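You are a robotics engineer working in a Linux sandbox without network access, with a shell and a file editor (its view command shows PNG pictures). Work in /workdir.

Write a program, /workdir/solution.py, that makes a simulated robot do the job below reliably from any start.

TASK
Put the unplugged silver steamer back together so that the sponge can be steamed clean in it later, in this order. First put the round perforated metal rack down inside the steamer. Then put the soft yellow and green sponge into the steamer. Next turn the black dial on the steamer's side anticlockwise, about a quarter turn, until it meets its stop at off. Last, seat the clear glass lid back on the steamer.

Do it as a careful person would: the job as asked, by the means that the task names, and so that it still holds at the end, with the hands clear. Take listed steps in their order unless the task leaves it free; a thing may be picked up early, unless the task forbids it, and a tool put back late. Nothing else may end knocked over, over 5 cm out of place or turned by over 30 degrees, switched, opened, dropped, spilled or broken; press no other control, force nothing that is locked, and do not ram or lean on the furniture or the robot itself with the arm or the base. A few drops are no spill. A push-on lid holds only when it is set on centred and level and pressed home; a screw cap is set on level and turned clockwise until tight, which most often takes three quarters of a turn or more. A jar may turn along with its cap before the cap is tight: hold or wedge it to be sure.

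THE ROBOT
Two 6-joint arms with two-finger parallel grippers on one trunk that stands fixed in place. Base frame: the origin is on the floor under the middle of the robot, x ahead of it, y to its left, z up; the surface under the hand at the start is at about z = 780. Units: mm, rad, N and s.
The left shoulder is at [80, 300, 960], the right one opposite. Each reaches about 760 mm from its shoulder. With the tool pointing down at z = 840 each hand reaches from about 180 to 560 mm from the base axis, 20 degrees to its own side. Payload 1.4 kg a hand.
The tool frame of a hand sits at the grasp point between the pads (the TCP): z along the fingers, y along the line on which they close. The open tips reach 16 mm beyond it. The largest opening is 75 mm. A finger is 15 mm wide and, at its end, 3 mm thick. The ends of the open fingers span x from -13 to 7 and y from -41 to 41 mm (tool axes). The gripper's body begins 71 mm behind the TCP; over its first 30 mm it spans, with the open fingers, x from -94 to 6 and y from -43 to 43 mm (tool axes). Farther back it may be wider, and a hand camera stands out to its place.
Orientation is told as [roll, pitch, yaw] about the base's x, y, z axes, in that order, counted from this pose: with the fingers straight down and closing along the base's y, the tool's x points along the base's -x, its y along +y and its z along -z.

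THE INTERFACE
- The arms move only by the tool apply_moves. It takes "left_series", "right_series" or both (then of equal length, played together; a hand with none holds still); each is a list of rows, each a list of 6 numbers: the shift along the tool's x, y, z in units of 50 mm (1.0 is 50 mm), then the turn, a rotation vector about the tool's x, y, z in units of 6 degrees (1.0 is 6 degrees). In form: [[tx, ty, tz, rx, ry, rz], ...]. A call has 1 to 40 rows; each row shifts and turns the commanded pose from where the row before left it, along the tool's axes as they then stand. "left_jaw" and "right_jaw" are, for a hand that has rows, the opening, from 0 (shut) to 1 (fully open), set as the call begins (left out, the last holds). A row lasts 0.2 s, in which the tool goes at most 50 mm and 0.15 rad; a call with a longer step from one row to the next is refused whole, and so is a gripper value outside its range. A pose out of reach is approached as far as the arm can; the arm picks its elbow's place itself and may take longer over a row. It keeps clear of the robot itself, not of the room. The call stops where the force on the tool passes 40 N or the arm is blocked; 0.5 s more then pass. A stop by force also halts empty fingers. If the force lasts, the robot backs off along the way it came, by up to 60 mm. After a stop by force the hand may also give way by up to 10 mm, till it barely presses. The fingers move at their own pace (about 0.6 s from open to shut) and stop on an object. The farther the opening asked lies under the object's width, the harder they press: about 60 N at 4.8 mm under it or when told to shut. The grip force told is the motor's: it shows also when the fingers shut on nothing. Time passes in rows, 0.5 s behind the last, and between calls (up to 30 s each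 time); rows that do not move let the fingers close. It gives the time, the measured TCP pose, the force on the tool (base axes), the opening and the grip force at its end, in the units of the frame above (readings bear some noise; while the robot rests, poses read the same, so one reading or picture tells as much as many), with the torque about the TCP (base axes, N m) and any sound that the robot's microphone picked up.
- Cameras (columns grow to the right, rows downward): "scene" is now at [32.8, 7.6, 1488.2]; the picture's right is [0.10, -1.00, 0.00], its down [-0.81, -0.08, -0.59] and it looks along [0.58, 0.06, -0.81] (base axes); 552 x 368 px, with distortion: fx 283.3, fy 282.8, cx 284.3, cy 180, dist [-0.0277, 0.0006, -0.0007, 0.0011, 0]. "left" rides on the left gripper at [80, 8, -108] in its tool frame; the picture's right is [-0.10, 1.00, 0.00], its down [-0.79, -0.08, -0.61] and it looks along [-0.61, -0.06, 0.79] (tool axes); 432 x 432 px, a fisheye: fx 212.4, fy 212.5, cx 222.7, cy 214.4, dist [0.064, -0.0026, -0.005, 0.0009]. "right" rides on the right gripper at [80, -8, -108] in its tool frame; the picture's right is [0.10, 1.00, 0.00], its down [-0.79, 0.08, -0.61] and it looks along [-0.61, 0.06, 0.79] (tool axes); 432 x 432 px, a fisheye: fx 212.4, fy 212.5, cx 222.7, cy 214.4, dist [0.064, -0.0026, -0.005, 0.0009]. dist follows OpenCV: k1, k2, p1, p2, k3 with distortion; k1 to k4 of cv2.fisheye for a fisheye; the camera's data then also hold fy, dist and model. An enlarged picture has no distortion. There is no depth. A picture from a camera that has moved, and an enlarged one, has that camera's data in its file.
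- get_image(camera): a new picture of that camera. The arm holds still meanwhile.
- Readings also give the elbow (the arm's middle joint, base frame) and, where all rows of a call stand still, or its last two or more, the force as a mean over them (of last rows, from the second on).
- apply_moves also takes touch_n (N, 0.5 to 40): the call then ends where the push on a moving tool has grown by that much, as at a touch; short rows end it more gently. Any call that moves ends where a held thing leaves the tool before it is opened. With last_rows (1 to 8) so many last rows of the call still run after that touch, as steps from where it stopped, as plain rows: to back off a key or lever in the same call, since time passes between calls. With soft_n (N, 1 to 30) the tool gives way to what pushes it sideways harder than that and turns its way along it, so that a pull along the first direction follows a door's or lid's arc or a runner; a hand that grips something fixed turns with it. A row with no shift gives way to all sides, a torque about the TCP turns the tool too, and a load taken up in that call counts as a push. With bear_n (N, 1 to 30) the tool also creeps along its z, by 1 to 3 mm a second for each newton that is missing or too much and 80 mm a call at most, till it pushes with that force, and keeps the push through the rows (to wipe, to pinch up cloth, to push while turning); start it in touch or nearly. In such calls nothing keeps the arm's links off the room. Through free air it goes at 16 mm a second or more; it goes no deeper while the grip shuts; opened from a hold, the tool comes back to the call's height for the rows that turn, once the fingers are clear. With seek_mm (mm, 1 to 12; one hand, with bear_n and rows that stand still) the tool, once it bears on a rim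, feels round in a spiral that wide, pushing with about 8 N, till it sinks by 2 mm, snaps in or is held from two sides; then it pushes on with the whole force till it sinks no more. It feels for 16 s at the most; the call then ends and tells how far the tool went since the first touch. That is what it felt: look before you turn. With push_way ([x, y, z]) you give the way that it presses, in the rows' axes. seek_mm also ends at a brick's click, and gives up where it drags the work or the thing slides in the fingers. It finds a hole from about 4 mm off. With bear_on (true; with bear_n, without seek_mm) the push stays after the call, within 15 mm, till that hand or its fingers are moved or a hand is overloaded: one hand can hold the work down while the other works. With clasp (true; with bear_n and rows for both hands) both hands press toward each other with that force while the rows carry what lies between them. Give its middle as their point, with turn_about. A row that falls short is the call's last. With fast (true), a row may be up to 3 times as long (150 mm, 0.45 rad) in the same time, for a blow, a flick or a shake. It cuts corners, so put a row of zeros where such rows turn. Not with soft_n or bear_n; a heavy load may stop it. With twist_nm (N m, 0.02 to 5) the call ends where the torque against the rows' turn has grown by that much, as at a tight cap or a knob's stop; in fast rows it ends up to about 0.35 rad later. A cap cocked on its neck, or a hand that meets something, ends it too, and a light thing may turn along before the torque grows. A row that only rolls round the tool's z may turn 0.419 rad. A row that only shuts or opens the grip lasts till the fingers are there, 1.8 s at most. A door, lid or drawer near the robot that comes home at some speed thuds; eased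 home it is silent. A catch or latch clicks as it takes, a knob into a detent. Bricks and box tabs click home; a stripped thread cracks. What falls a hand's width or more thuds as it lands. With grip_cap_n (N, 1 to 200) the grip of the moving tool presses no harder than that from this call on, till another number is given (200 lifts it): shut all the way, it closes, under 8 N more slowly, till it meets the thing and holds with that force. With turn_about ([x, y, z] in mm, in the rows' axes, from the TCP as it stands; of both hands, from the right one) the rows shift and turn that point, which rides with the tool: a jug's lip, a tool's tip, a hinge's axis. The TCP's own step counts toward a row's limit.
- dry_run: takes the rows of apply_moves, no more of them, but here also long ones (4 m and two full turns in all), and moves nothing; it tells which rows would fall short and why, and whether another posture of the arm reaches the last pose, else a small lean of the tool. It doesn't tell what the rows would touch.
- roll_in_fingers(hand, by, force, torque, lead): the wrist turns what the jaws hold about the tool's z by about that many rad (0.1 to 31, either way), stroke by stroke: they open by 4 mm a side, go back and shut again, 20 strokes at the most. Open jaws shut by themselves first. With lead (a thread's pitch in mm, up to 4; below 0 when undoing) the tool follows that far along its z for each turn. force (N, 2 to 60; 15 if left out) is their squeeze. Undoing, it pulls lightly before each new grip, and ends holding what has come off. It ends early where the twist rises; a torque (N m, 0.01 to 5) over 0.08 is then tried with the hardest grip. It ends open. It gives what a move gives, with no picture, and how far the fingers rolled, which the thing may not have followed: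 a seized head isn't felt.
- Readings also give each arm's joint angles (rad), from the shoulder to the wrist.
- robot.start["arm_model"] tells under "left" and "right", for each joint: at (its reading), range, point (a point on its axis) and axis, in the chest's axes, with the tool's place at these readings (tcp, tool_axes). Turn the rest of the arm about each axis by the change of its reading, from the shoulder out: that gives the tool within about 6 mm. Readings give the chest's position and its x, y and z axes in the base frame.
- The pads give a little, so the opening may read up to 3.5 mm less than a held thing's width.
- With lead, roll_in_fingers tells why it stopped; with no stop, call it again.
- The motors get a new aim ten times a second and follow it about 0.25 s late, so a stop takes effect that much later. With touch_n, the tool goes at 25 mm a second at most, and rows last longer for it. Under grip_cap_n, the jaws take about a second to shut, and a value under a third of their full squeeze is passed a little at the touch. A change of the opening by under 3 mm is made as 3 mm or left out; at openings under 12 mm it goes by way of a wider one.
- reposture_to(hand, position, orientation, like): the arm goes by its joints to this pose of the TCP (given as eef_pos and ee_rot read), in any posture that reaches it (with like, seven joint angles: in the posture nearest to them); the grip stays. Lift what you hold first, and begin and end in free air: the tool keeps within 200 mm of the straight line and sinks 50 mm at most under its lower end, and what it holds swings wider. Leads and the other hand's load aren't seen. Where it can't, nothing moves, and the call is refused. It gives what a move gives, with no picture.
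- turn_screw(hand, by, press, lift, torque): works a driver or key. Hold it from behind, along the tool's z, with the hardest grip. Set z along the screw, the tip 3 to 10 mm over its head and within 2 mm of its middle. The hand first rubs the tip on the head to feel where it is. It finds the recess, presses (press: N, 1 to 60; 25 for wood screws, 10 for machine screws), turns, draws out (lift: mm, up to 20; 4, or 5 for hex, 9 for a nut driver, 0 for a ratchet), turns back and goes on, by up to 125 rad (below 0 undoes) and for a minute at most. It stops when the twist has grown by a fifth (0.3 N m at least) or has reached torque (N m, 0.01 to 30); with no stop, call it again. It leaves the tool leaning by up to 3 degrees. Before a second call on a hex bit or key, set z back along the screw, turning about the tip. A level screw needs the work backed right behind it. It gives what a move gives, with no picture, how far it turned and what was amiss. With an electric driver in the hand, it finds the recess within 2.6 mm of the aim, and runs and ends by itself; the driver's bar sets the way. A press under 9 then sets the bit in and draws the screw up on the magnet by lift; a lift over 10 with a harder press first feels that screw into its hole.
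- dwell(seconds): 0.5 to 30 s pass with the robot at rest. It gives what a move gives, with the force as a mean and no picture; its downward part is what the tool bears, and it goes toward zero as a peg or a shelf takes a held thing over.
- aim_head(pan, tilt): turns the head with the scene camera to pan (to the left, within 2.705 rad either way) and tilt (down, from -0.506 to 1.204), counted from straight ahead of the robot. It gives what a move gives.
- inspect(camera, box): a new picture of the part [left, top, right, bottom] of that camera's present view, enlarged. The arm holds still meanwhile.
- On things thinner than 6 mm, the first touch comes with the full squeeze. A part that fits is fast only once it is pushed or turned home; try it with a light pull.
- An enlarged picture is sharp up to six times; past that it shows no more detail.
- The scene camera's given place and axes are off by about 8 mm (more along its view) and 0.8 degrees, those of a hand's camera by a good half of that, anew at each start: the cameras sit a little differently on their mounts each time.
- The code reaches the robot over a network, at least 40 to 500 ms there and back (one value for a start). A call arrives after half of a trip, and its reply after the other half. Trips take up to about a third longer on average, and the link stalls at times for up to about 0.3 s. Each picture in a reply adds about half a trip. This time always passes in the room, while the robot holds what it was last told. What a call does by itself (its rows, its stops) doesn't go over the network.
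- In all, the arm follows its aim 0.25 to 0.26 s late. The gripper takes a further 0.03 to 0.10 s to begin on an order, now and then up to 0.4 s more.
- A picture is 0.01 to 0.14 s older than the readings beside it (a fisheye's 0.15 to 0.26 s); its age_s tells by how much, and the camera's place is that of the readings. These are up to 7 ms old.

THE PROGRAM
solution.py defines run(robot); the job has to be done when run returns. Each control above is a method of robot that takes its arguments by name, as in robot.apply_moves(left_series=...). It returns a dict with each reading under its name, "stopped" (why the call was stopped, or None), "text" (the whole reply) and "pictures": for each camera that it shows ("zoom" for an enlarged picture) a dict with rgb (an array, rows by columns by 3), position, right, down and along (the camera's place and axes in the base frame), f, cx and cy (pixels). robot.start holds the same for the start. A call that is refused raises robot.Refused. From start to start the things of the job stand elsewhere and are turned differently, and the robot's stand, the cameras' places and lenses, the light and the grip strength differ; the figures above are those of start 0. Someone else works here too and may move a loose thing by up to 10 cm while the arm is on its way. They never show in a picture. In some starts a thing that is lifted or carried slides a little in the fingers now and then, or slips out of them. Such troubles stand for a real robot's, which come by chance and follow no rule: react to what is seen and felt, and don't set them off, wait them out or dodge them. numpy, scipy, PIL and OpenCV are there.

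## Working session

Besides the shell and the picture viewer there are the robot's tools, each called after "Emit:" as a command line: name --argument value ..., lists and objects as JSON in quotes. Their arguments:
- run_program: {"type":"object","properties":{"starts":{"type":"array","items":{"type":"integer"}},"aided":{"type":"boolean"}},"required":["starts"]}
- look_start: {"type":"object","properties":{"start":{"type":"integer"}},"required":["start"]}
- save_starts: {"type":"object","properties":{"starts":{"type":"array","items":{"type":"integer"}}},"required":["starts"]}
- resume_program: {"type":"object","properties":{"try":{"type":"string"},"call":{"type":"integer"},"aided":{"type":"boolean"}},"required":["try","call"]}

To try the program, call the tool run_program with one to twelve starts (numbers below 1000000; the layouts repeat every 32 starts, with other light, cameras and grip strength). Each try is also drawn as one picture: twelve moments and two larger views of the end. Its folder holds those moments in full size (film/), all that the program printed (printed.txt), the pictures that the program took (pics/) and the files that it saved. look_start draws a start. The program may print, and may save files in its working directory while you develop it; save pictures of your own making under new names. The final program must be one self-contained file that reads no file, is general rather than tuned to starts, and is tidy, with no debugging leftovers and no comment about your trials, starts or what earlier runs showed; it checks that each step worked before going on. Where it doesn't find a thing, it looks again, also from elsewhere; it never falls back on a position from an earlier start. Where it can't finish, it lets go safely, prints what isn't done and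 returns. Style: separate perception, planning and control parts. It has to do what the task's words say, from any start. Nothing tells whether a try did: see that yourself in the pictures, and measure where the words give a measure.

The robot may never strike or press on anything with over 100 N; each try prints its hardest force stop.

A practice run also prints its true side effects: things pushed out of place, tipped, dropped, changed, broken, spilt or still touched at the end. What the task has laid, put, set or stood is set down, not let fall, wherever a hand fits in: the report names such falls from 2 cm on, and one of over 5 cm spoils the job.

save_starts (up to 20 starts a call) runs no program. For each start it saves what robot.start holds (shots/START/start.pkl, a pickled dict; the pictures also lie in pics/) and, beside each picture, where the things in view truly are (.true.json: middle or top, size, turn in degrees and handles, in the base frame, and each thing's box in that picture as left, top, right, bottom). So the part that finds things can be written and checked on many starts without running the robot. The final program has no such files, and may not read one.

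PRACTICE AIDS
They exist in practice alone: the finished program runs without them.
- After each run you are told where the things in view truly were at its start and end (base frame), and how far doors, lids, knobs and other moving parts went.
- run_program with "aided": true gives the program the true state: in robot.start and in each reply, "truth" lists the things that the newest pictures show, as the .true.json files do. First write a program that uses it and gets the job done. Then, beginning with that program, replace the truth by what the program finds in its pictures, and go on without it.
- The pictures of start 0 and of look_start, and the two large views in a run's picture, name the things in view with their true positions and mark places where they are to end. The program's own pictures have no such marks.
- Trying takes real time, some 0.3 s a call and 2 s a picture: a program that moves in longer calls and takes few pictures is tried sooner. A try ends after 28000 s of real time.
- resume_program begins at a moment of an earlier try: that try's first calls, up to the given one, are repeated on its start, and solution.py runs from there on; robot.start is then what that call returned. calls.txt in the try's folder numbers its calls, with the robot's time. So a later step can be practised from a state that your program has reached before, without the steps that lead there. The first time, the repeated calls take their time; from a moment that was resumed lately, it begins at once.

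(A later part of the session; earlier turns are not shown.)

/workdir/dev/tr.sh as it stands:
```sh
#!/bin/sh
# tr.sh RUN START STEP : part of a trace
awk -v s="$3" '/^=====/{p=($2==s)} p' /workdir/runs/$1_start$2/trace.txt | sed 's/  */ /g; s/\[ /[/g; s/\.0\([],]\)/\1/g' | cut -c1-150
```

```bash
cd /workdir; sh dev/tr.sh 049 119 put_lid | cut -c1-220 | head -80
```

```text
===== put_lid
 204 fit lid measure<find 0.64 [408.3 345.9 778.4] yaw -2 tilt 0.2 high 80 off [0. -2. -2.] [0. -0. -2.]
 206 fit steamer measure<find 0.70 [614.4 17.4 1020.4] yaw 180 tilt 0.5 high 107 off [2. -1. 0.] [0. -1. 180.]
 207 l go<reach_round_knob [370 325 884][29 27 -1] lag [0 -1 -3] 0.8 sag [0 0 0 0 0 0] F [-1 -1 2] op 69.7
 209 fit knob sight<reach_round_knob 0.55 [416.3 347.2 811.1] yaw 33 tilt 7.9 high 10 off [8. 1. 31.] [1. -8. 3.]
 210 l reach_round_knob<seat_lid [382 322 865][41 28 0] lag [0 1 2] 0.4 sag [0 0 0 0 0 0] F [-2 2 1] op 69.7
 211 fit knob sight<reach_round_knob 0.57 [407.5 342.8 776.8] yaw 34 tilt 0.6 high -69 off [-1. -3. -3.] [-1. -0. 5.]
 212 l reach_round_knob<seat_lid [412 348 838][49 28 0] lag [-1 1 -1] 0.5 sag [0 0 0 0 0 0] F [-1 0 3] op 69.7
 TRUE lid c [417, 349, 811] y -1.0 t 0
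 213 l jaw grip<seat_lid [411 349 838][49 28 0] op 42.6
 TRUE lid c [401, 349, 836] y -2.0 t 4
 214 l lift<seat_lid [398 349 863][50 30 4] lag [12 0 18] 4.5 sag [0 0 0 0 0 0] F [0 0 -7] op 42.6
 TRUE lid c [413, 348, 883] y -2.0 t 0
 215 l lift<seat_lid [409 348 912][48 28 1] lag [2 2 3] 1.6 sag [0 -1 -1 -1 1 0] F [3 -1 -9] op 42.6
 TRUE lid c [413, 351, 1126] y -2.0 t 2
 216 l lower_lid<seat_lid [404 347 1176][45 21 -7] lag [3 0 1] 0.6 sag [0 -1 -1 -2 2 0] F [-3 1 -9] op 42.6
 TRUE lid c [547, 75, 1117] y -76.0 t 8
 217 l go<lower_lid [543 60 1170][-25 28 1] lag [1 -6 5] 2.2 sag [0 -1 -1 -2 2 0] F [-3 2 -6] op 42.6
 TRUE lid c [547, 75, 1117] y -76.0 t 7
 TRUE lid c [548, 68, 1121] y -77.0 t 7
 219 l settle<lower_lid [544 53 1174][-26 27 1] lag [0 1 1] 0.7 sag [0 -1 -2 -3 0 0] F [1 0 -2] op 42.6
 220 fit held lid measure<weigh 0.44 [538.1 66.8 1087.2] yaw -76 tilt 7.0 high 156 off [-3. 12. -29.] [3. 7. 2.]
 TRUE lid c [613, 23, 1081] y -79.0 t 1
 221 l bring_to<lower_lid [604 16 1120][-28 22 1] lag [1 -1 7] 1.7 sag [0 -1 -2 -3 0 0] F [-7 5 -9] op 42.6
 TRUE lid c [605, 27, 1056] y -79.0 t 6
 !! 222 stopped in row 4 (left hand): the arm was blocked; the commanded pose is now the measured one [('stopped in row 4 (left hand)', 'the arm was b
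 222 l settle<lower_lid [599 18 1092][-28 27 1] lag [6 -4 35] 6.7 sag [0 -1 -2 -4 0 0] F [0 0 -3] op 42.6
 TRUE lid c [621, 17, 1108] y -79.0 t 4
 223 l settle<lower_lid [610 13 1150][-28 17 1] lag [-4 2 -23] 3.2 sag [0 -2 -3 -6 0 0] F [8 -5 1] op 42.6
 224 fit held lid measure<weigh 0.41 [616.1 14.2 1074.6] yaw -78 tilt 3.3 high -29 off [-1. -0. -7.] [-0. 0. -1.]
 TRUE lid c [624, 18, 1076] y -79.0 t 1
 225 l bring_to<lower_lid [612 10 1115][-28 20 2] lag [-4 2 -9] 1.5 sag [0 -2 -3 -6 0 0] F [-8 4 -10] op 42.6
 TRUE lid c [613, 24, 1050] y -78.0 t 3
 !! 226 stopped in row 5 (left hand): the arm was blocked; the commanded pose is now the measured one [('stopped in row 5 (left hand)', 'the arm was b
 226 l settle<lower_lid [605 14 1085][-28 25 2] lag [3 -3 22] 4.2 sag [0 -2 -2 -5 0 0] F [-3 3 -4] op 42.6
 TRUE lid c [615, 21, 1065] y -79.0 t 1
 !! 227 stopped in row 12 (left hand): the arm was blocked; the commanded pose is now the measured one [('stopped in row 12 (left hand)', 'the arm was
 227 l settle<lower_lid [606 12 1101][-28 23 1] lag [2 -1 6] 2.0 sag [0 -3 -3 -7 0 0] F [1 -1 -1] op 42.6
 228 fit held lid measure<weigh 0.47 [606.9 18.4 1031.8] yaw -77 tilt 0.9 high 159 off [1. -1. 5.] [-1. -1. 1.]
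 TRUE lid c [618, 19, 1060] y -77.0 t 1
 !! 229 stopped in row 14 (left hand): the arm was blocked; the commanded pose is now the measured one [('stopped in row 14 (left hand)', 'the arm was
 229 l bring_to<lower_lid [610 9 1103][-28 22 1] lag [-1 2 -3] 0.2 sag [0 -3 -3 -7 0 0] F [-2 1 -4] op 42.1
 TRUE lid c [618, 18, 1071] y -77.0 t 2
 !! 230 stopped in row 11 (left hand): the arm was blocked; the commanded pose is now the measured one [('stopped in row 11 (left hand)', 'the arm was
 230 l settle<lower_lid [609 11 1115][-28 20 1] lag [0 1 -1] 0.1 sag [0 0 0 0 0 0] F [0 -1 -3] op 42.1
PRINT put_lid: a move fell short: stopped in row 11 (left hand): the arm was blocked; the commanded pose is now the measured one
 TRUE lid c [546, 67, 1099] y -74.0 t 5
 231 l leave<put_back [542 59 1144][-26 28 1] lag [1 -1 17] 0.9 sag [0 0 0 0 0 0] F [6 -4 0] op 42.1
 TRUE lid c [537, 72, 1092] y -74.0 t 9
 TRUE lid c [546, 66, 1109] y -75.0 t 6
 233 l settle<put_back [543 58 1153][-27 29 0] lag [0 1 8] 1.9 sag [0 -1 -2 -3 0 0] F [-7 3 -12] op 42.1
 TRUE lid c [421, 343, 883] y 0.0 t 3
 234 l go<put_back [411 347 925][44 22 -7] lag [-4 5 -1] 2.1 sag [0 -1 -2 -3 0 0] F [0 -2 -3] op 42.1
 TRUE lid c [418, 348, 883] y 1.0 t 3
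 235 l settle<put_back [408 352 925][46 22 -7] lag [-1 0 -1] 0.5 sag [0 -1 -1 -3 1 0] F [1 -2 -2] op 42.1
 TRUE lid c [419, 351, 812] y 3.0 t 0
 236 l put_back<recover [409 355 851][47 21 -6] lag [-2 -3 -7] 1.3 sag [0 -1 -1 -3 1 0] F [-3 0 5] op 42.1
 TRUE lid c [419, 351, 811] y 2.0 t 0
 237 l put_back<recover [408 354 850][47 21 -6] lag [-2 -2 -5] 1.3 sag [0 0 0 0 0 0] F [0 1 4] op 42.1
 238 l jaw let_go<recover [409 353 849][47 21 -6] op 70.2
 239 l leave<rest [368 329 868][30 27 0] lag [1 0 0] 0.2 sag [0 0 0 0 0 0] F [3 -2 0] op 70.2
 240 l go<rest [234 626 1006][62 60 0] lag [0 0 3] 0.6 sag [0 0 0 0 0 0] F [0 -2 -2] op 70.2
 242 fit lid measure<find 0.64 [411.5 346.7 777.9] yaw 2 tilt 0.2 high 80 off [3. -1. -2.] [0. -0. 2.]
 244 fit steamer measure<find 0.70 [614.6 17.4 1020.2] yaw 180 tilt 0.4 high 108 off [3. -1. 0.] [0. -1. 180.]
 245 l go<reach_round_knob [370 332 885][20 27 0] lag [0 0 -3] 0.5 sag [0 0 0 0 0 0] F [0 2 3] op 70.2
 247 fit knob sight<reach_round_knob 0.59 [417.4 351.7 813.3] yaw 9 tilt 7.1 high 12 off [6. 5. 33.] [2. -7. -12.]
 248 l reach_round_knob<seat_lid [379 331 864][27 28 0] lag [2 0 3] 0.6 sag [0 0 0 0 0 0] F [0 1 2] op 70.2
 249 l settle<reach_round_knob [379 331 865][28 28 0] lag [2 0 2] 0.4 sag [0 0 0 0 0 0] F [0 0 -1] op 70.2
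 250 fit knob sight<reach_round_knob 0.54 [409.4 343.3 780.2] yaw 13 tilt 1.5 high -69 off [-2. -3. 0.] [-1. -1. -7.]
 251 l reach_round_knob<seat_lid [415 350 838][35 28 1] lag [-1 -1 -1] 0.6 sag [0 0 0 0 0 0] F [-3 0 2] op 70.2
 TRUE lid c [420, 350, 811] y 2.0 t 0
 252 l jaw grip<seat_lid [416 350 837][35 28 0] op 43.2
 TRUE lid c [400, 350, 832] y 2.0 t 4
 253 l lift<seat_lid [401 349 860][36 32 4] lag [14 0 21] 5.5 sag [0 0 0 0 0 0] F [1 0 -9] op 43.2
 TRUE lid c [411, 349, 880] y 2.0 t 1
 254 l lift<seat_lid [410 348 909][34 28 1] lag [5 2 6] 2.1 sag [0 -1 -1 -2 1 0] F [2 1 -8] op 43.2
 TRUE lid c [415, 353, 1123] y 2.0 t 2
 255 l lower_lid<seat_lid [407 351 1179][33 20 -4] lag [2 -1 1] 0.8 sag [0 -1 -2 -3 1 0] F [-2 0 -7] op 43.2
 TRUE lid c [548, 73, 1118] y -58.0 t 6
 256 l go<lower_lid [545 58 1172][-26 28 1] lag [-1 -4 2] 1.6 sag [0 -1 -2 -3 1 0] F [-2 1 -5] op 43.2
```

```bash
cd /workdir; sh dev/tr.sh 049 119 put_lid | cut -c1-220 | tail -n +80 | head -70; cat dev/lib.py
```

```text
 256 l go<lower_lid [545 58 1172][-26 28 1] lag [-1 -4 2] 1.6 sag [0 -1 -2 -3 1 0] F [-2 1 -5] op 43.2
 258 fit held lid measure<weigh 0.46 [536.4 71.4 1085.3] yaw -59 tilt 6.7 high 161 off [-3. 11. -30.] [2. 7. -0.]
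 TRUE lid c [604, 33, 1054] y -60.0 t 6
 !! 259 stopped in row 12 (left hand): the arm was blocked; the commanded pose is now the measured one [('stopped in row 12 (left hand)', 'the arm was
 259 l bring_to<lower_lid [600 23 1090][-27 28 2] lag [6 -9 37] 7.4 sag [0 -1 -2 -3 1 0] F [1 0 -2] op 43.2
 TRUE lid c [620, 25, 1088] y -60.0 t 1
 260 l settle<lower_lid [611 17 1130][-27 20 2] lag [-5 -3 -3] 1.6 sag [0 -1 -3 -5 1 0] F [9 -4 2] op 43.2
 TRUE lid c [616, 24, 1079] y -60.0 t 1
 261 l settle<lower_lid [607 15 1121][-28 22 2] lag [-1 -1 6] 1.7 sag [0 -2 -2 -4 0 0] F [9 -4 1] op 43.2
 262 fit held lid measure<weigh 0.46 [610.6 22.3 1044.1] yaw -53 tilt 1.4 high 81 off [3. 2. -8.] [1. -1. 9.]
 TRUE lid c [611, 23, 1050] y -60.0 t 3
 !! 263 stopped in row 6 (left hand): the arm was blocked; the commanded pose is now the measured one [('stopped in row 6 (left hand)', 'the arm was b
 263 l bring_to<lower_lid [606 14 1085][-28 26 1] lag [3 -3 23] 4.3 sag [0 -2 -2 -4 0 0] F [-6 4 -5] op 43.2
 TRUE lid c [619, 16, 1086] y -64.0 t 5
 264 l settle<lower_lid [613 8 1129][-29 20 1] lag [-3 3 -20] 2.6 sag [0 -3 -3 -6 -1 0] F [11 -6 3] op 42.6
 TRUE steamer c [620, 20, 900] y -91.0 t 0
 TRUE sponge c [610, 6, 911]
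 TRUE lid c [605, 19, 1050] y -65.0 t 3
 !! 265 stopped in row 7 (left hand): the arm was blocked; the commanded pose is now the measured one [('stopped in row 7 (left hand)', 'the arm was b
 265 l settle<lower_lid [605 11 1086][-30 26 0] lag [5 0 22] 4.2 sag [0 -3 -1 -5 -1 0] F [-4 2 -4] op 42.6
 266 fit held lid measure<weigh 0.49 [597. 16.8 1016.2] yaw -62 tilt 3.0 high -178 off [-3. -2. 6.] [-2. -1. -8.]
 TRUE lid c [607, 20, 1050] y -65.0 t 3
 !! 267 stopped in row 10 (left hand): the arm was blocked; the commanded pose is now the measured one [('stopped in row 10 (left hand)', 'the arm was
 267 l bring_to<lower_lid [604 8 1092][-29 26 0] lag [6 1 9] 2.9 sag [0 -3 -1 -5 -1 0] F [1 -1 0] op 42.6
 TRUE lid c [607, 23, 1051] y -65.0 t 3
 !! 268 stopped in row 10 (left hand): the arm was blocked; the commanded pose is now the measured one [('stopped in row 10 (left hand)', 'the arm was
 268 l settle<lower_lid [605 12 1094][-29 27 1] lag [5 -3 8] 3.1 sag [0 -3 -2 -7 -1 0] F [0 0 -2] op 42.6
 TRUE lid c [630, 13, 1095] y -65.0 t 7
 269 l settle<lower_lid [619 5 1145][-29 16 2] lag [-9 4 -44] 7.3 sag [0 -2 -2 -9 0 0] F [12 -7 4] op 42.6
 TRUE lid c [619, 19, 1045] y -65.0 t 0
 !! 270 stopped in row 5 (left hand): the arm was blocked; the commanded pose is now the measured one [('stopped in row 5 (left hand)', 'the arm was b
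 270 l bring_to<lower_lid [613 8 1089][-29 24 2] lag [-2 1 -1] 0.7 sag [0 -2 -2 -9 0 0] F [-2 2 -4] op 42.6
 TRUE lid c [620, 19, 1045] y -65.0 t 0
 271 l release<lower_lid [622 3 1116][-29 19 2] lag [-8 4 -26] 5.1 sag [0 0 0 0 0 0] F [0 1 -1] op 69.7
 272 fit held lid measure<slide_lid_home 0.51 [612.8 16. 1011.5] yaw -63 tilt 0.3 high -111 off [-2. -1. -2.] [-0. 0. -1.]
 273 l jaw let_go<seat_lid [622 3 1116][-29 19 2] op 69.7
 274 l leave<seat_lid [569 33 1155][-29 19 2] lag [-5 2 -21] 5.3 sag [0 0 0 0 0 0] F [6 -3 4] op 69.7
 276 l go<rest [233 628 1009][62 60 0] lag [1 -1 1] 0.2 sag [0 0 0 0 0 0] F [0 -1 -1] op 69.7
 278 fit lid measure<find_lid_on_steamer 0.61 [613.7 16. 1010.8] yaw -152 tilt 0.1 high -110 off [-1. -1. -3.] [-0. 0. 28.]
import sys,pickle,json,glob,os,numpy as np,cv2
def load(*parts):
    g={};exec(compile(''.join(open('/workdir/src/'+p).read() for p in parts),'src','exec'),g);return g
def pic(run,n):
    f=[f for f in glob.glob(f'/workdir/runs/{run}/pics/{n:03d}_*.png')][0]
    c=json.load(open(f[:-4]+'.json'));c['rgb']=cv2.imread(f)[...,::-1].copy();return c
def log(run): return pickle.load(open(f'/workdir/runs/{run}/log.pkl','rb'))
def start(s): return pickle.load(open(f'/workdir/shots/{s%32}/start.pkl','rb'))
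def runs(p): return sorted((os.path.basename(r) for r in glob.glob(f'/workdir/runs/{p}_start*')),key=lambda r:int(r.split('start')[1]))
def sheet(ims,cols,size,out='/workdir/dev/v.png'):
    o=[]
    for t,i in ims:
        k=size/max(i.shape[:2]);i=cv2.resize(np.ascontiguousarray(i),None,fx=k,fy=k,interpolation=cv2.INTER_AREA if k<1 else cv2.INTER_CUBIC);cv2.putText(i,t,(3,12),0,.42,(255,255,0));o.append(i)
    H=max(i.shape[0] for i in o);W=max(i.shape[1] for i in o);S=np.zeros((H*((len(o)+cols-1)//cols),W*cols,3),'uint8')
    for k,i in enumerate(o): S[H*(k//cols):H*(k//cols)+i.shape[0],W*(k%cols):W*(k%cols)+i.shape[1]]=i
    cv2.imwrite(out,S[...,::-1])
def gam(i,g=.7): return (255*(i/255)**g).astype('uint8')
np.set_printoptions(precision=1,suppress=True,linewidth=200)
def pics(run,*tags):
    fs=[f for f in sorted(glob.glob(f'/workdir/runs/{run}/pics/*.png')) if not os.path.basename(f).startswith('000_')]
    out=[]
    for e,f in zip(log(run),fs):
        if tags and e['tag'] not in tags: continue
        c=json.load(open(f[:-4]+'.json'));c['rgb']=cv2.imread(f)[...,::-1].copy();out.append((e,c))
    return out
def draw(view,T,outline,col=(255,255,0),im=None,k=2):
    if im is None: im=cv2.resize(gam(np.array(view.data['rgb'])),None,fx=k,fy=k,interpolation=cv2.INTER_CUBIC)
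    P=outline[:,0]@T[:3,:3].T+T[:3,3]
    for u,v in view.project(P):
        if abs(u)<3000 and abs(v)<3000: cv2.circle(im,(int((u+.5)*k-.5),int((v+.5)*k-.5)),1,col,-1)
    return im
def truth(s,name):
    t={}
    for c in('left','right','scene'):
        for x in json.load(open(f'/workdir/shots/{s%32}/pics/000_{c}.true.json'))['things']: t[x['name']]=x
    return t[{'rack':'steaming rack','steamer':'food steamer','sponge':'sponge','dial':'food steamer heat dial','lid':'food steamer lid'}[name]]
```

```bash
cd /workdir; cat src/d_hand.py
```

```text
# ---------------------------------------------------------------- control

class Link:
    """The robot together with its newest readings."""

    def __init__(self, robot):
        self.robot, self.readings = robot, dict(robot.start)

    def call(self, control, **arguments):
        try:
            reply = getattr(self.robot, control)(**arguments)
        except self.robot.Refused as refusal:
            raise Trouble(f'the robot refused {control}: {refusal}') from None
        self.readings.update(reply)
        return reply

    def play(self, series, jaw=None, **options):
        """Plays the rows of one hand, or of both at once."""
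        count = max(map(len, series.values()))
        try:
            for i in range(0, count, 40):
                for hand, rows in series.items():
                    options[f'{hand.name}_series'] = np.pad(rows, [(0, count - len(rows)), (0, 0)])[i:i + 40].tolist()
                    if jaw is not None:
                        options[f'{hand.name}_jaw'] = jaw / FULL_OPENING
                reply = self.call('apply_moves', **options)
                if reply['stopped'] or any('out of reach' in key for key in reply):
                    reason = reply['stopped'] or 'out of reach'
                    raise (Blocked if 'blocked' in reason else Trouble)(f'a move fell short: {reason}')
        except Trouble:
            for hand in series:
                hand.restart()
            raise


class Hand:
    """Moves one arm through postures. The soft joints trail their command, so the command leads by sag and drag."""

    FRICTION = np.radians([0.2, 0.5, 0.4, 0.3, 0.3, 0.3])
    MOST_LEAD = 74.0
    GRIPS = {'steamer': (8, 28), 'rack': (0.8, 6), 'sponge': (12, 67), 'dial': (5, 14), 'lid': (34, 50)}

    def __init__(self, link, name):
        self.link, self.name = link, name
        self.arm = Arm(link.robot.start, name)
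        self.load, self.source, self.unclasp = None, None, None
        self.way_back, self.burden = [], 0.0
        self.restart()

    def read(self, key):
        return self.link.readings[f'{self.name}_{key}']

    def reading(self):
        return frame(self.read('eef_pos'), Rotation.from_euler('xyz', self.read('ee_rot')).as_matrix() * [-1, 1, -1])

    def tool(self):
        return self.arm.biased(self.reading())

    def posture(self):
        return np.array(self.read('joint angles'))[Arm.JOINTS]

    def restart(self):
        """Takes up the command from where the arm is, as the robot roughly does after a stop."""
        self.in_step = False
        self.aim, self.sag, self.drag = self.reading(), np.zeros(6), np.zeros(6)
        self.goal = self.command = self.posture()

    def rows_through(self, commands, pace):
        """The rows that take the commanded pose through postures, at up to pace mm a row and easing to a halt."""
        way = np.vstack([self.command, *np.linspace([self.command, *commands[:-1]], commands, 9, axis=1)[:, 1:]])
        tools = self.arm.chain(way)[0]
        turns = np.maximum(norm(turn_between(tools[:-1], tools[1:])), 0.7 * norm(np.diff(way, axis=0)))
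        marks = np.cumsum(np.r_[0, np.maximum(norm(np.diff(origin(tools), axis=0)), max(200, pace / 0.12) * turns)])
        left = [0.0]
        while left[-1] <= marks[-1]:
            left.append(left[-1] + min(pace, 1.5 + 0.35 * left[-1]))
        aims = self.arm.chain(columns(*(np.interp(marks[-1] - left[-2::-1], marks, joint) for joint in way.T)))[0]
        steps = np.linalg.inv([self.aim, *aims[:-1]]) @ aims
        self.aim, self.command = aims[-1], way[-1]
        return columns(origin(steps) / 50, turn_between(np.eye(4), steps) / rad(6))

    def rows_along(self, path, pace):
        """The rows that bring the arm itself through postures."""
        commands = []
        for q in path:
            self.drag, self.goal = np.clip(self.drag + 2 * (q - self.goal), -self.FRICTION, self.FRICTION), q
            commands.append(np.clip(q + self.sag + self.drag, *self.arm.hard_limits))
        return self.rows_through(commands, pace)

    def follow(self, path, pace=40.0, jaw=None, **options):
        """Moves through postures. A heavy load alone can count as a block at the goal; that only drops the lead."""
        sag = self.sag
        try:
            self.link.play({self: self.rows_along(path, pace)}, jaw, **options)
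        except Blocked:
            short = origin(self.arm.tool(path[-1]) - self.tool())
            if self.load is None or norm(short[:2]) > 20 or not -10 < short[2] < 60:
                raise
            self.goal = self.command = path[-1]
            self.aim, self.sag = self.arm.chain(self.goal[None])[0][0], sag

    def line(self, shift, turn=0.0, stiffness=60.0):
        """Postures that shift the tool straight on from its goal, whatever it may touch."""
        return Planner(self.arm, {}, 15).line(self.goal, shift, turn, stiffness)[0]

    def enter(self, path, pace=15.0, **options):
        """Follows a path into a tight place and notes the way back out."""
        self.way_back = [self.goal, *path[:-1]][::-1] + self.way_back
        self.follow(path, pace, **options)

    def lower(self, path, pace):
        """Enters in stages, trimming the lead between them; gives up where the hand is held back."""
        for stage in (path[:2], *np.array_split(path[2:], math.ceil(len(path[2:]) / 3))):
            self.trim()
            self.enter(list(stage), pace)
            if self.lag()[0][2] < -25:
                raise Trouble(f'something is in the way of the {self.name} hand')

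    def leave(self, pace=20.0):
        """Goes back out the way it came; where that falls short, it skips ahead on the way."""
        while self.way_back:
            try:
                self.follow(self.way_back, pace)
                self.way_back = []
            except Trouble:
                gaps = norm(origin(self.arm.chain(np.array(self.way_back))[0] - self.reading()))
                if len(gaps) == 1 and gaps[0] > 25:
                    raise
                self.way_back = self.way_back[min(np.argmin(gaps) + 1, max(len(gaps) - 1, 1)):]

    def synchronise(self):
        """Sets the robot's commanded pose outright, so that it is known exactly again. Needs free air."""
        if not self.in_step:
            goal, sag = self.goal, self.sag
            aim = self.arm.chain((goal + sag)[None])[0][0]
            angles = Rotation.from_matrix(aim[:3, :3] * [-1, 1, -1]).as_euler('xyz')
            with contextlib.suppress(Trouble):
                reply = self.link.call('reposture_to', hand=self.name, position=origin(aim).tolist(),
                                       orientation=angles.tolist(), like=np.insert(goal + sag, 2, 0).tolist())
                self.restart()
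                if not reply['stopped']:
                    self.aim, self.goal, self.sag, self.command, self.in_step = aim, goal, sag, goal + sag, True

    def lag(self):
        """The shift and the turn from where the tool is to where it should be."""
        tool, wanted = self.tool(), self.arm.tool(self.goal)
        return origin(wanted) - origin(tool), turn_between(tool, wanted)

    def spare_lead(self):
        """How much farther the command may lie from the tool before the robot takes the arm for blocked."""
        return self.MOST_LEAD - norm(origin(self.aim - self.tool()))

    def trim(self):
        """Adds to the lead the least change of the joints that makes up for the lag."""
        goal, now = pose_goal(self.arm.chain(self.goal[None])[0][0]), self.posture()
        residuals = goal(self.arm.chain(now + 1e-4 * np.eye(7, 6, -1))[0])
        J = (residuals[1:] - residuals[0]) / 1e-4
        change = -np.linalg.solve(J @ J.T + 60 ** 2 * np.eye(6), J @ goal(self.reading()[None])[0])
        rise = self.lag()[0][2]
        if rise > 0:
            change *= np.clip(self.spare_lead() / rise, 0, 1)
        self.sag = np.clip(self.sag + change, -0.3, 0.3)
        self.drag = np.clip(self.drag + change, -self.FRICTION, self.FRICTION)

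    def bear(self, force, rise=0.0):
        """Leads the command so that the tool bears a weight and rises by so much, as far as the arm allows."""
        self.burden = force + min(rise, self.spare_lead()) / 10
        self.sag = self.arm.give(self.goal, Z * self.burden)

    def settle(self, within=2.5, tries=3):
        """Trims the lead till the tool is at its goal. An empty hand that lags far behind is not pushed on."""
        for _ in range(tries):
            shift, turn = self.lag()
            if self.load is None and norm(shift) > 22:
                raise Trouble(f'something is in the way of the {self.name} hand')
            if norm(shift) < within and norm(turn) < within / 100:
                break
            self.trim()
            self.follow([self.goal], pace=15.0)

    def set_jaw(self, opening, **options):
        self.link.play({self: np.zeros((3, 6))}, opening, **options)

    def grip(self, force):
        """Shuts the fingers. A first, passing touch of the pads can stop the call; then it is taken up again."""
        goal, sag = self.goal, self.sag
        try:
            self.set_jaw(0, grip_cap_n=force)
        except Trouble:
            self.sag = sag
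            self.follow([goal], 8.0)
            self.set_jaw(0, grip_cap_n=force)

    def let_go(self, opening):
        self.load = None
        self.set_jaw(opening)
        self.unclasp = None

    def release(self, opening):
        """Opens the fingers where the hand is, and takes all lead off the command as they open."""
        self.load, self.goal, self.sag, self.drag = None, self.posture(), np.zeros(6), np.zeros(6)
        self.follow([self.goal], 15.0, opening)

    def holds(self, name):
        return self.GRIPS[name][0] < self.read('opening') < self.GRIPS[name][1]


class Eyes:
    """Takes pictures and finds things in them. The world is the base frame as the levelled scene camera sees it."""

    GAZES = ((0.0, 0.98), (-0.35, 0.9), (0.35, 0.9))
    HALF_SIZE = {'steamer': 150, 'rack': 100, 'held rack': 100, 'sponge': 80, 'lid': 125, 'held lid': 125}
    SCENE_SUPPORT = {'steamer': 0.35, 'rack': 0.22, 'held rack': 0.32, 'sponge': 0.45, 'lid': 0.42, 'held lid': 0.28}
    HAND_SUPPORT = {'steamer': 0.27, 'rack': 0.25, 'sponge': 0.35, 'knob': 0.38, 'dial': 0.3}
    TURN_TRUST = {'steamer': (1, 1, 0.5), 'rack': 1, 'sponge': (0.4, 0.4, 1), 'knob': (1, 1, 0), 'dial': 0.7}

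    def __init__(self, link):
        self.link, self.gaze, self.overview = link, None, None
        self.scene_mount, self.correction = np.eye(4), np.eye(4)
        self.hand_mounts = {'left': np.zeros(3), 'right': np.zeros(3)}

    def picture(self, camera, correction, around=None, point=None, half=None):
        """A whole picture; or, given one, its enlarged part that spans half so many mm around a point."""
        if around is None:
            return View(self.link.call('get_image', camera=camera)['pictures'][camera], correction)
        size = around.size
        reach = np.minimum(half * around.pixels_per_mm(point) * size / size[1], size / 2)
        middle = np.clip(around.project(point), reach, size - reach)
        box = [int(value) for value in np.r_[middle - reach, middle + reach]]
        return View(self.link.call('inspect', camera=camera, box=box)['pictures']['zoom'], correction)

    def survey(self, gaze):
        if gaze != self.gaze:
            self.link.call('aim_head', pan=gaze[0], tilt=gaze[1])
        self.gaze, self.overview = gaze, self.picture('scene', np.eye(4))
        camera = self.overview.camera
        self.overview.camera = camera @ self.scene_mount
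        self.correction = self.overview.camera @ np.linalg.inv(camera)

    def close_up(self, point, half):
        """An enlarged scene picture; the head is raised for what is high above the table."""
        gaze = (0.0, 0.72) if point[2] > TABLE_Z + RIM_HEIGHT + 15 else self.GAZES[0]
        margin = half * self.overview.pixels_per_mm(point)
        if gaze != self.gaze and norm(outside(self.overview.project(point), margin, self.overview.size - margin)) > 0:
            self.survey(gaze)
        return self.picture('scene', self.correction, self.overview, point, half)

    def measure(self, name, guess, reach=25.0, lean=0.04, depth=14.0, turned=False):
        """A thing's frame near a guess, by the scene camera; None if it does not show there."""
        view = self.close_up(origin(guess), self.HALF_SIZE[name] + reach / 2)
        T, support = SHAPES[name].measure(view, guess, reach, lean, depth, turned)
        return T if support > self.SCENE_SUPPORT[name] else None

    def find(self, name):
        """A thing's frame anywhere on the table, with other gazes if need be; None if it is not there."""
        for gaze in self.GAZES:
            self.survey(gaze)
            for guess in SHAPES[name].candidates(self.overview, RESTING_Z[name]):
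                T = self.measure(name, guess, turned=True)
                if T is not None:
                    return T
        return None

    def shifted(self, name, thing):
        """A thing's new frame, if it shows, even partly hidden, a little way off its known place; else None."""
        self.survey(self.GAZES[0])
        span = np.arange(-112, 113, 4.0)
        frames = moved(thing, np.array([[x, y, 0] for x in span for y in span]))
        best = frames[np.argmax(self.overview.support(frames, SHAPES[name].coarse, 1.3))]
        T = self.measure(name, best, turned=True) if apart(best, thing) > 9 else None
        return T if T is not None and apart(T, thing) > 8 else None

    def level_by(self, rack):
        if tilt(rack) < rad(4):
            camera = self.overview.camera
            self.scene_mount = self.scene_mount @ np.linalg.inv(camera) @ levelling(camera, rack) @ camera
            self.survey(self.gaze)

    def calibrate(self, hand, picture):
        error, support = mount_error(View(picture), hand.reading(), hand.read('opening'))
        if support > 0.3:
            self.hand_mounts[hand.name] = error

    def hand_view(self, hand, point=None, half=None):
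        """The hand camera's picture, placed in the world; enlarged around a point if one is given."""
        correction = hand.tool() @ frame(self.hand_mounts[hand.name]) @ np.linalg.inv(hand.reading())
        view = self.picture(hand.name, correction)
        return view if point is None else self.picture(hand.name, correction, view, point, half)

    def spot(self, hand, name):
        """A thing's frame anywhere on the table, by a hand camera; None if it is not in view."""
        for guess in SHAPES[name].candidates(self.hand_view(hand), RESTING_Z[name]):
            view = self.hand_view(hand, origin(guess), self.HALF_SIZE[name] + 20)
            T, support = SHAPES[name].measure(view, guess, 30.0, 0.08, 25.0, turned=True)
            if support > 0.35:
                return T
        return None

    def sight(self, hand, name, thing, reach=40.0):
        """Sets the arm's bias so that its camera sees a thing where it is known to be."""
        def likely(view, frames):  # no bias is very large; the rack's shadow has the rack's outline, but is dark
            return (name == 'rack') * pale_plate(view, frames) - np.maximum(norm(origin(frames - thing)) - 35, 0) / 40

        view = self.hand_view(hand, origin(thing), 40 + reach) if name == 'dial' else self.hand_view(hand)
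        seen, support = SHAPES[name].measure(view, thing, reach, 0.08, reach / 2, cue=likely)
        if support < self.HAND_SUPPORT[name]:
            raise Trouble(f'the {hand.name} hand does not see the {name} where it was')
        turn = rotation(turn_between(seen, thing) * self.TURN_TRUST[name])
        hand.arm.set_bias(hand.reading(), frame(origin(thing), turn) @ frame(-origin(seen)) @ hand.tool())
```

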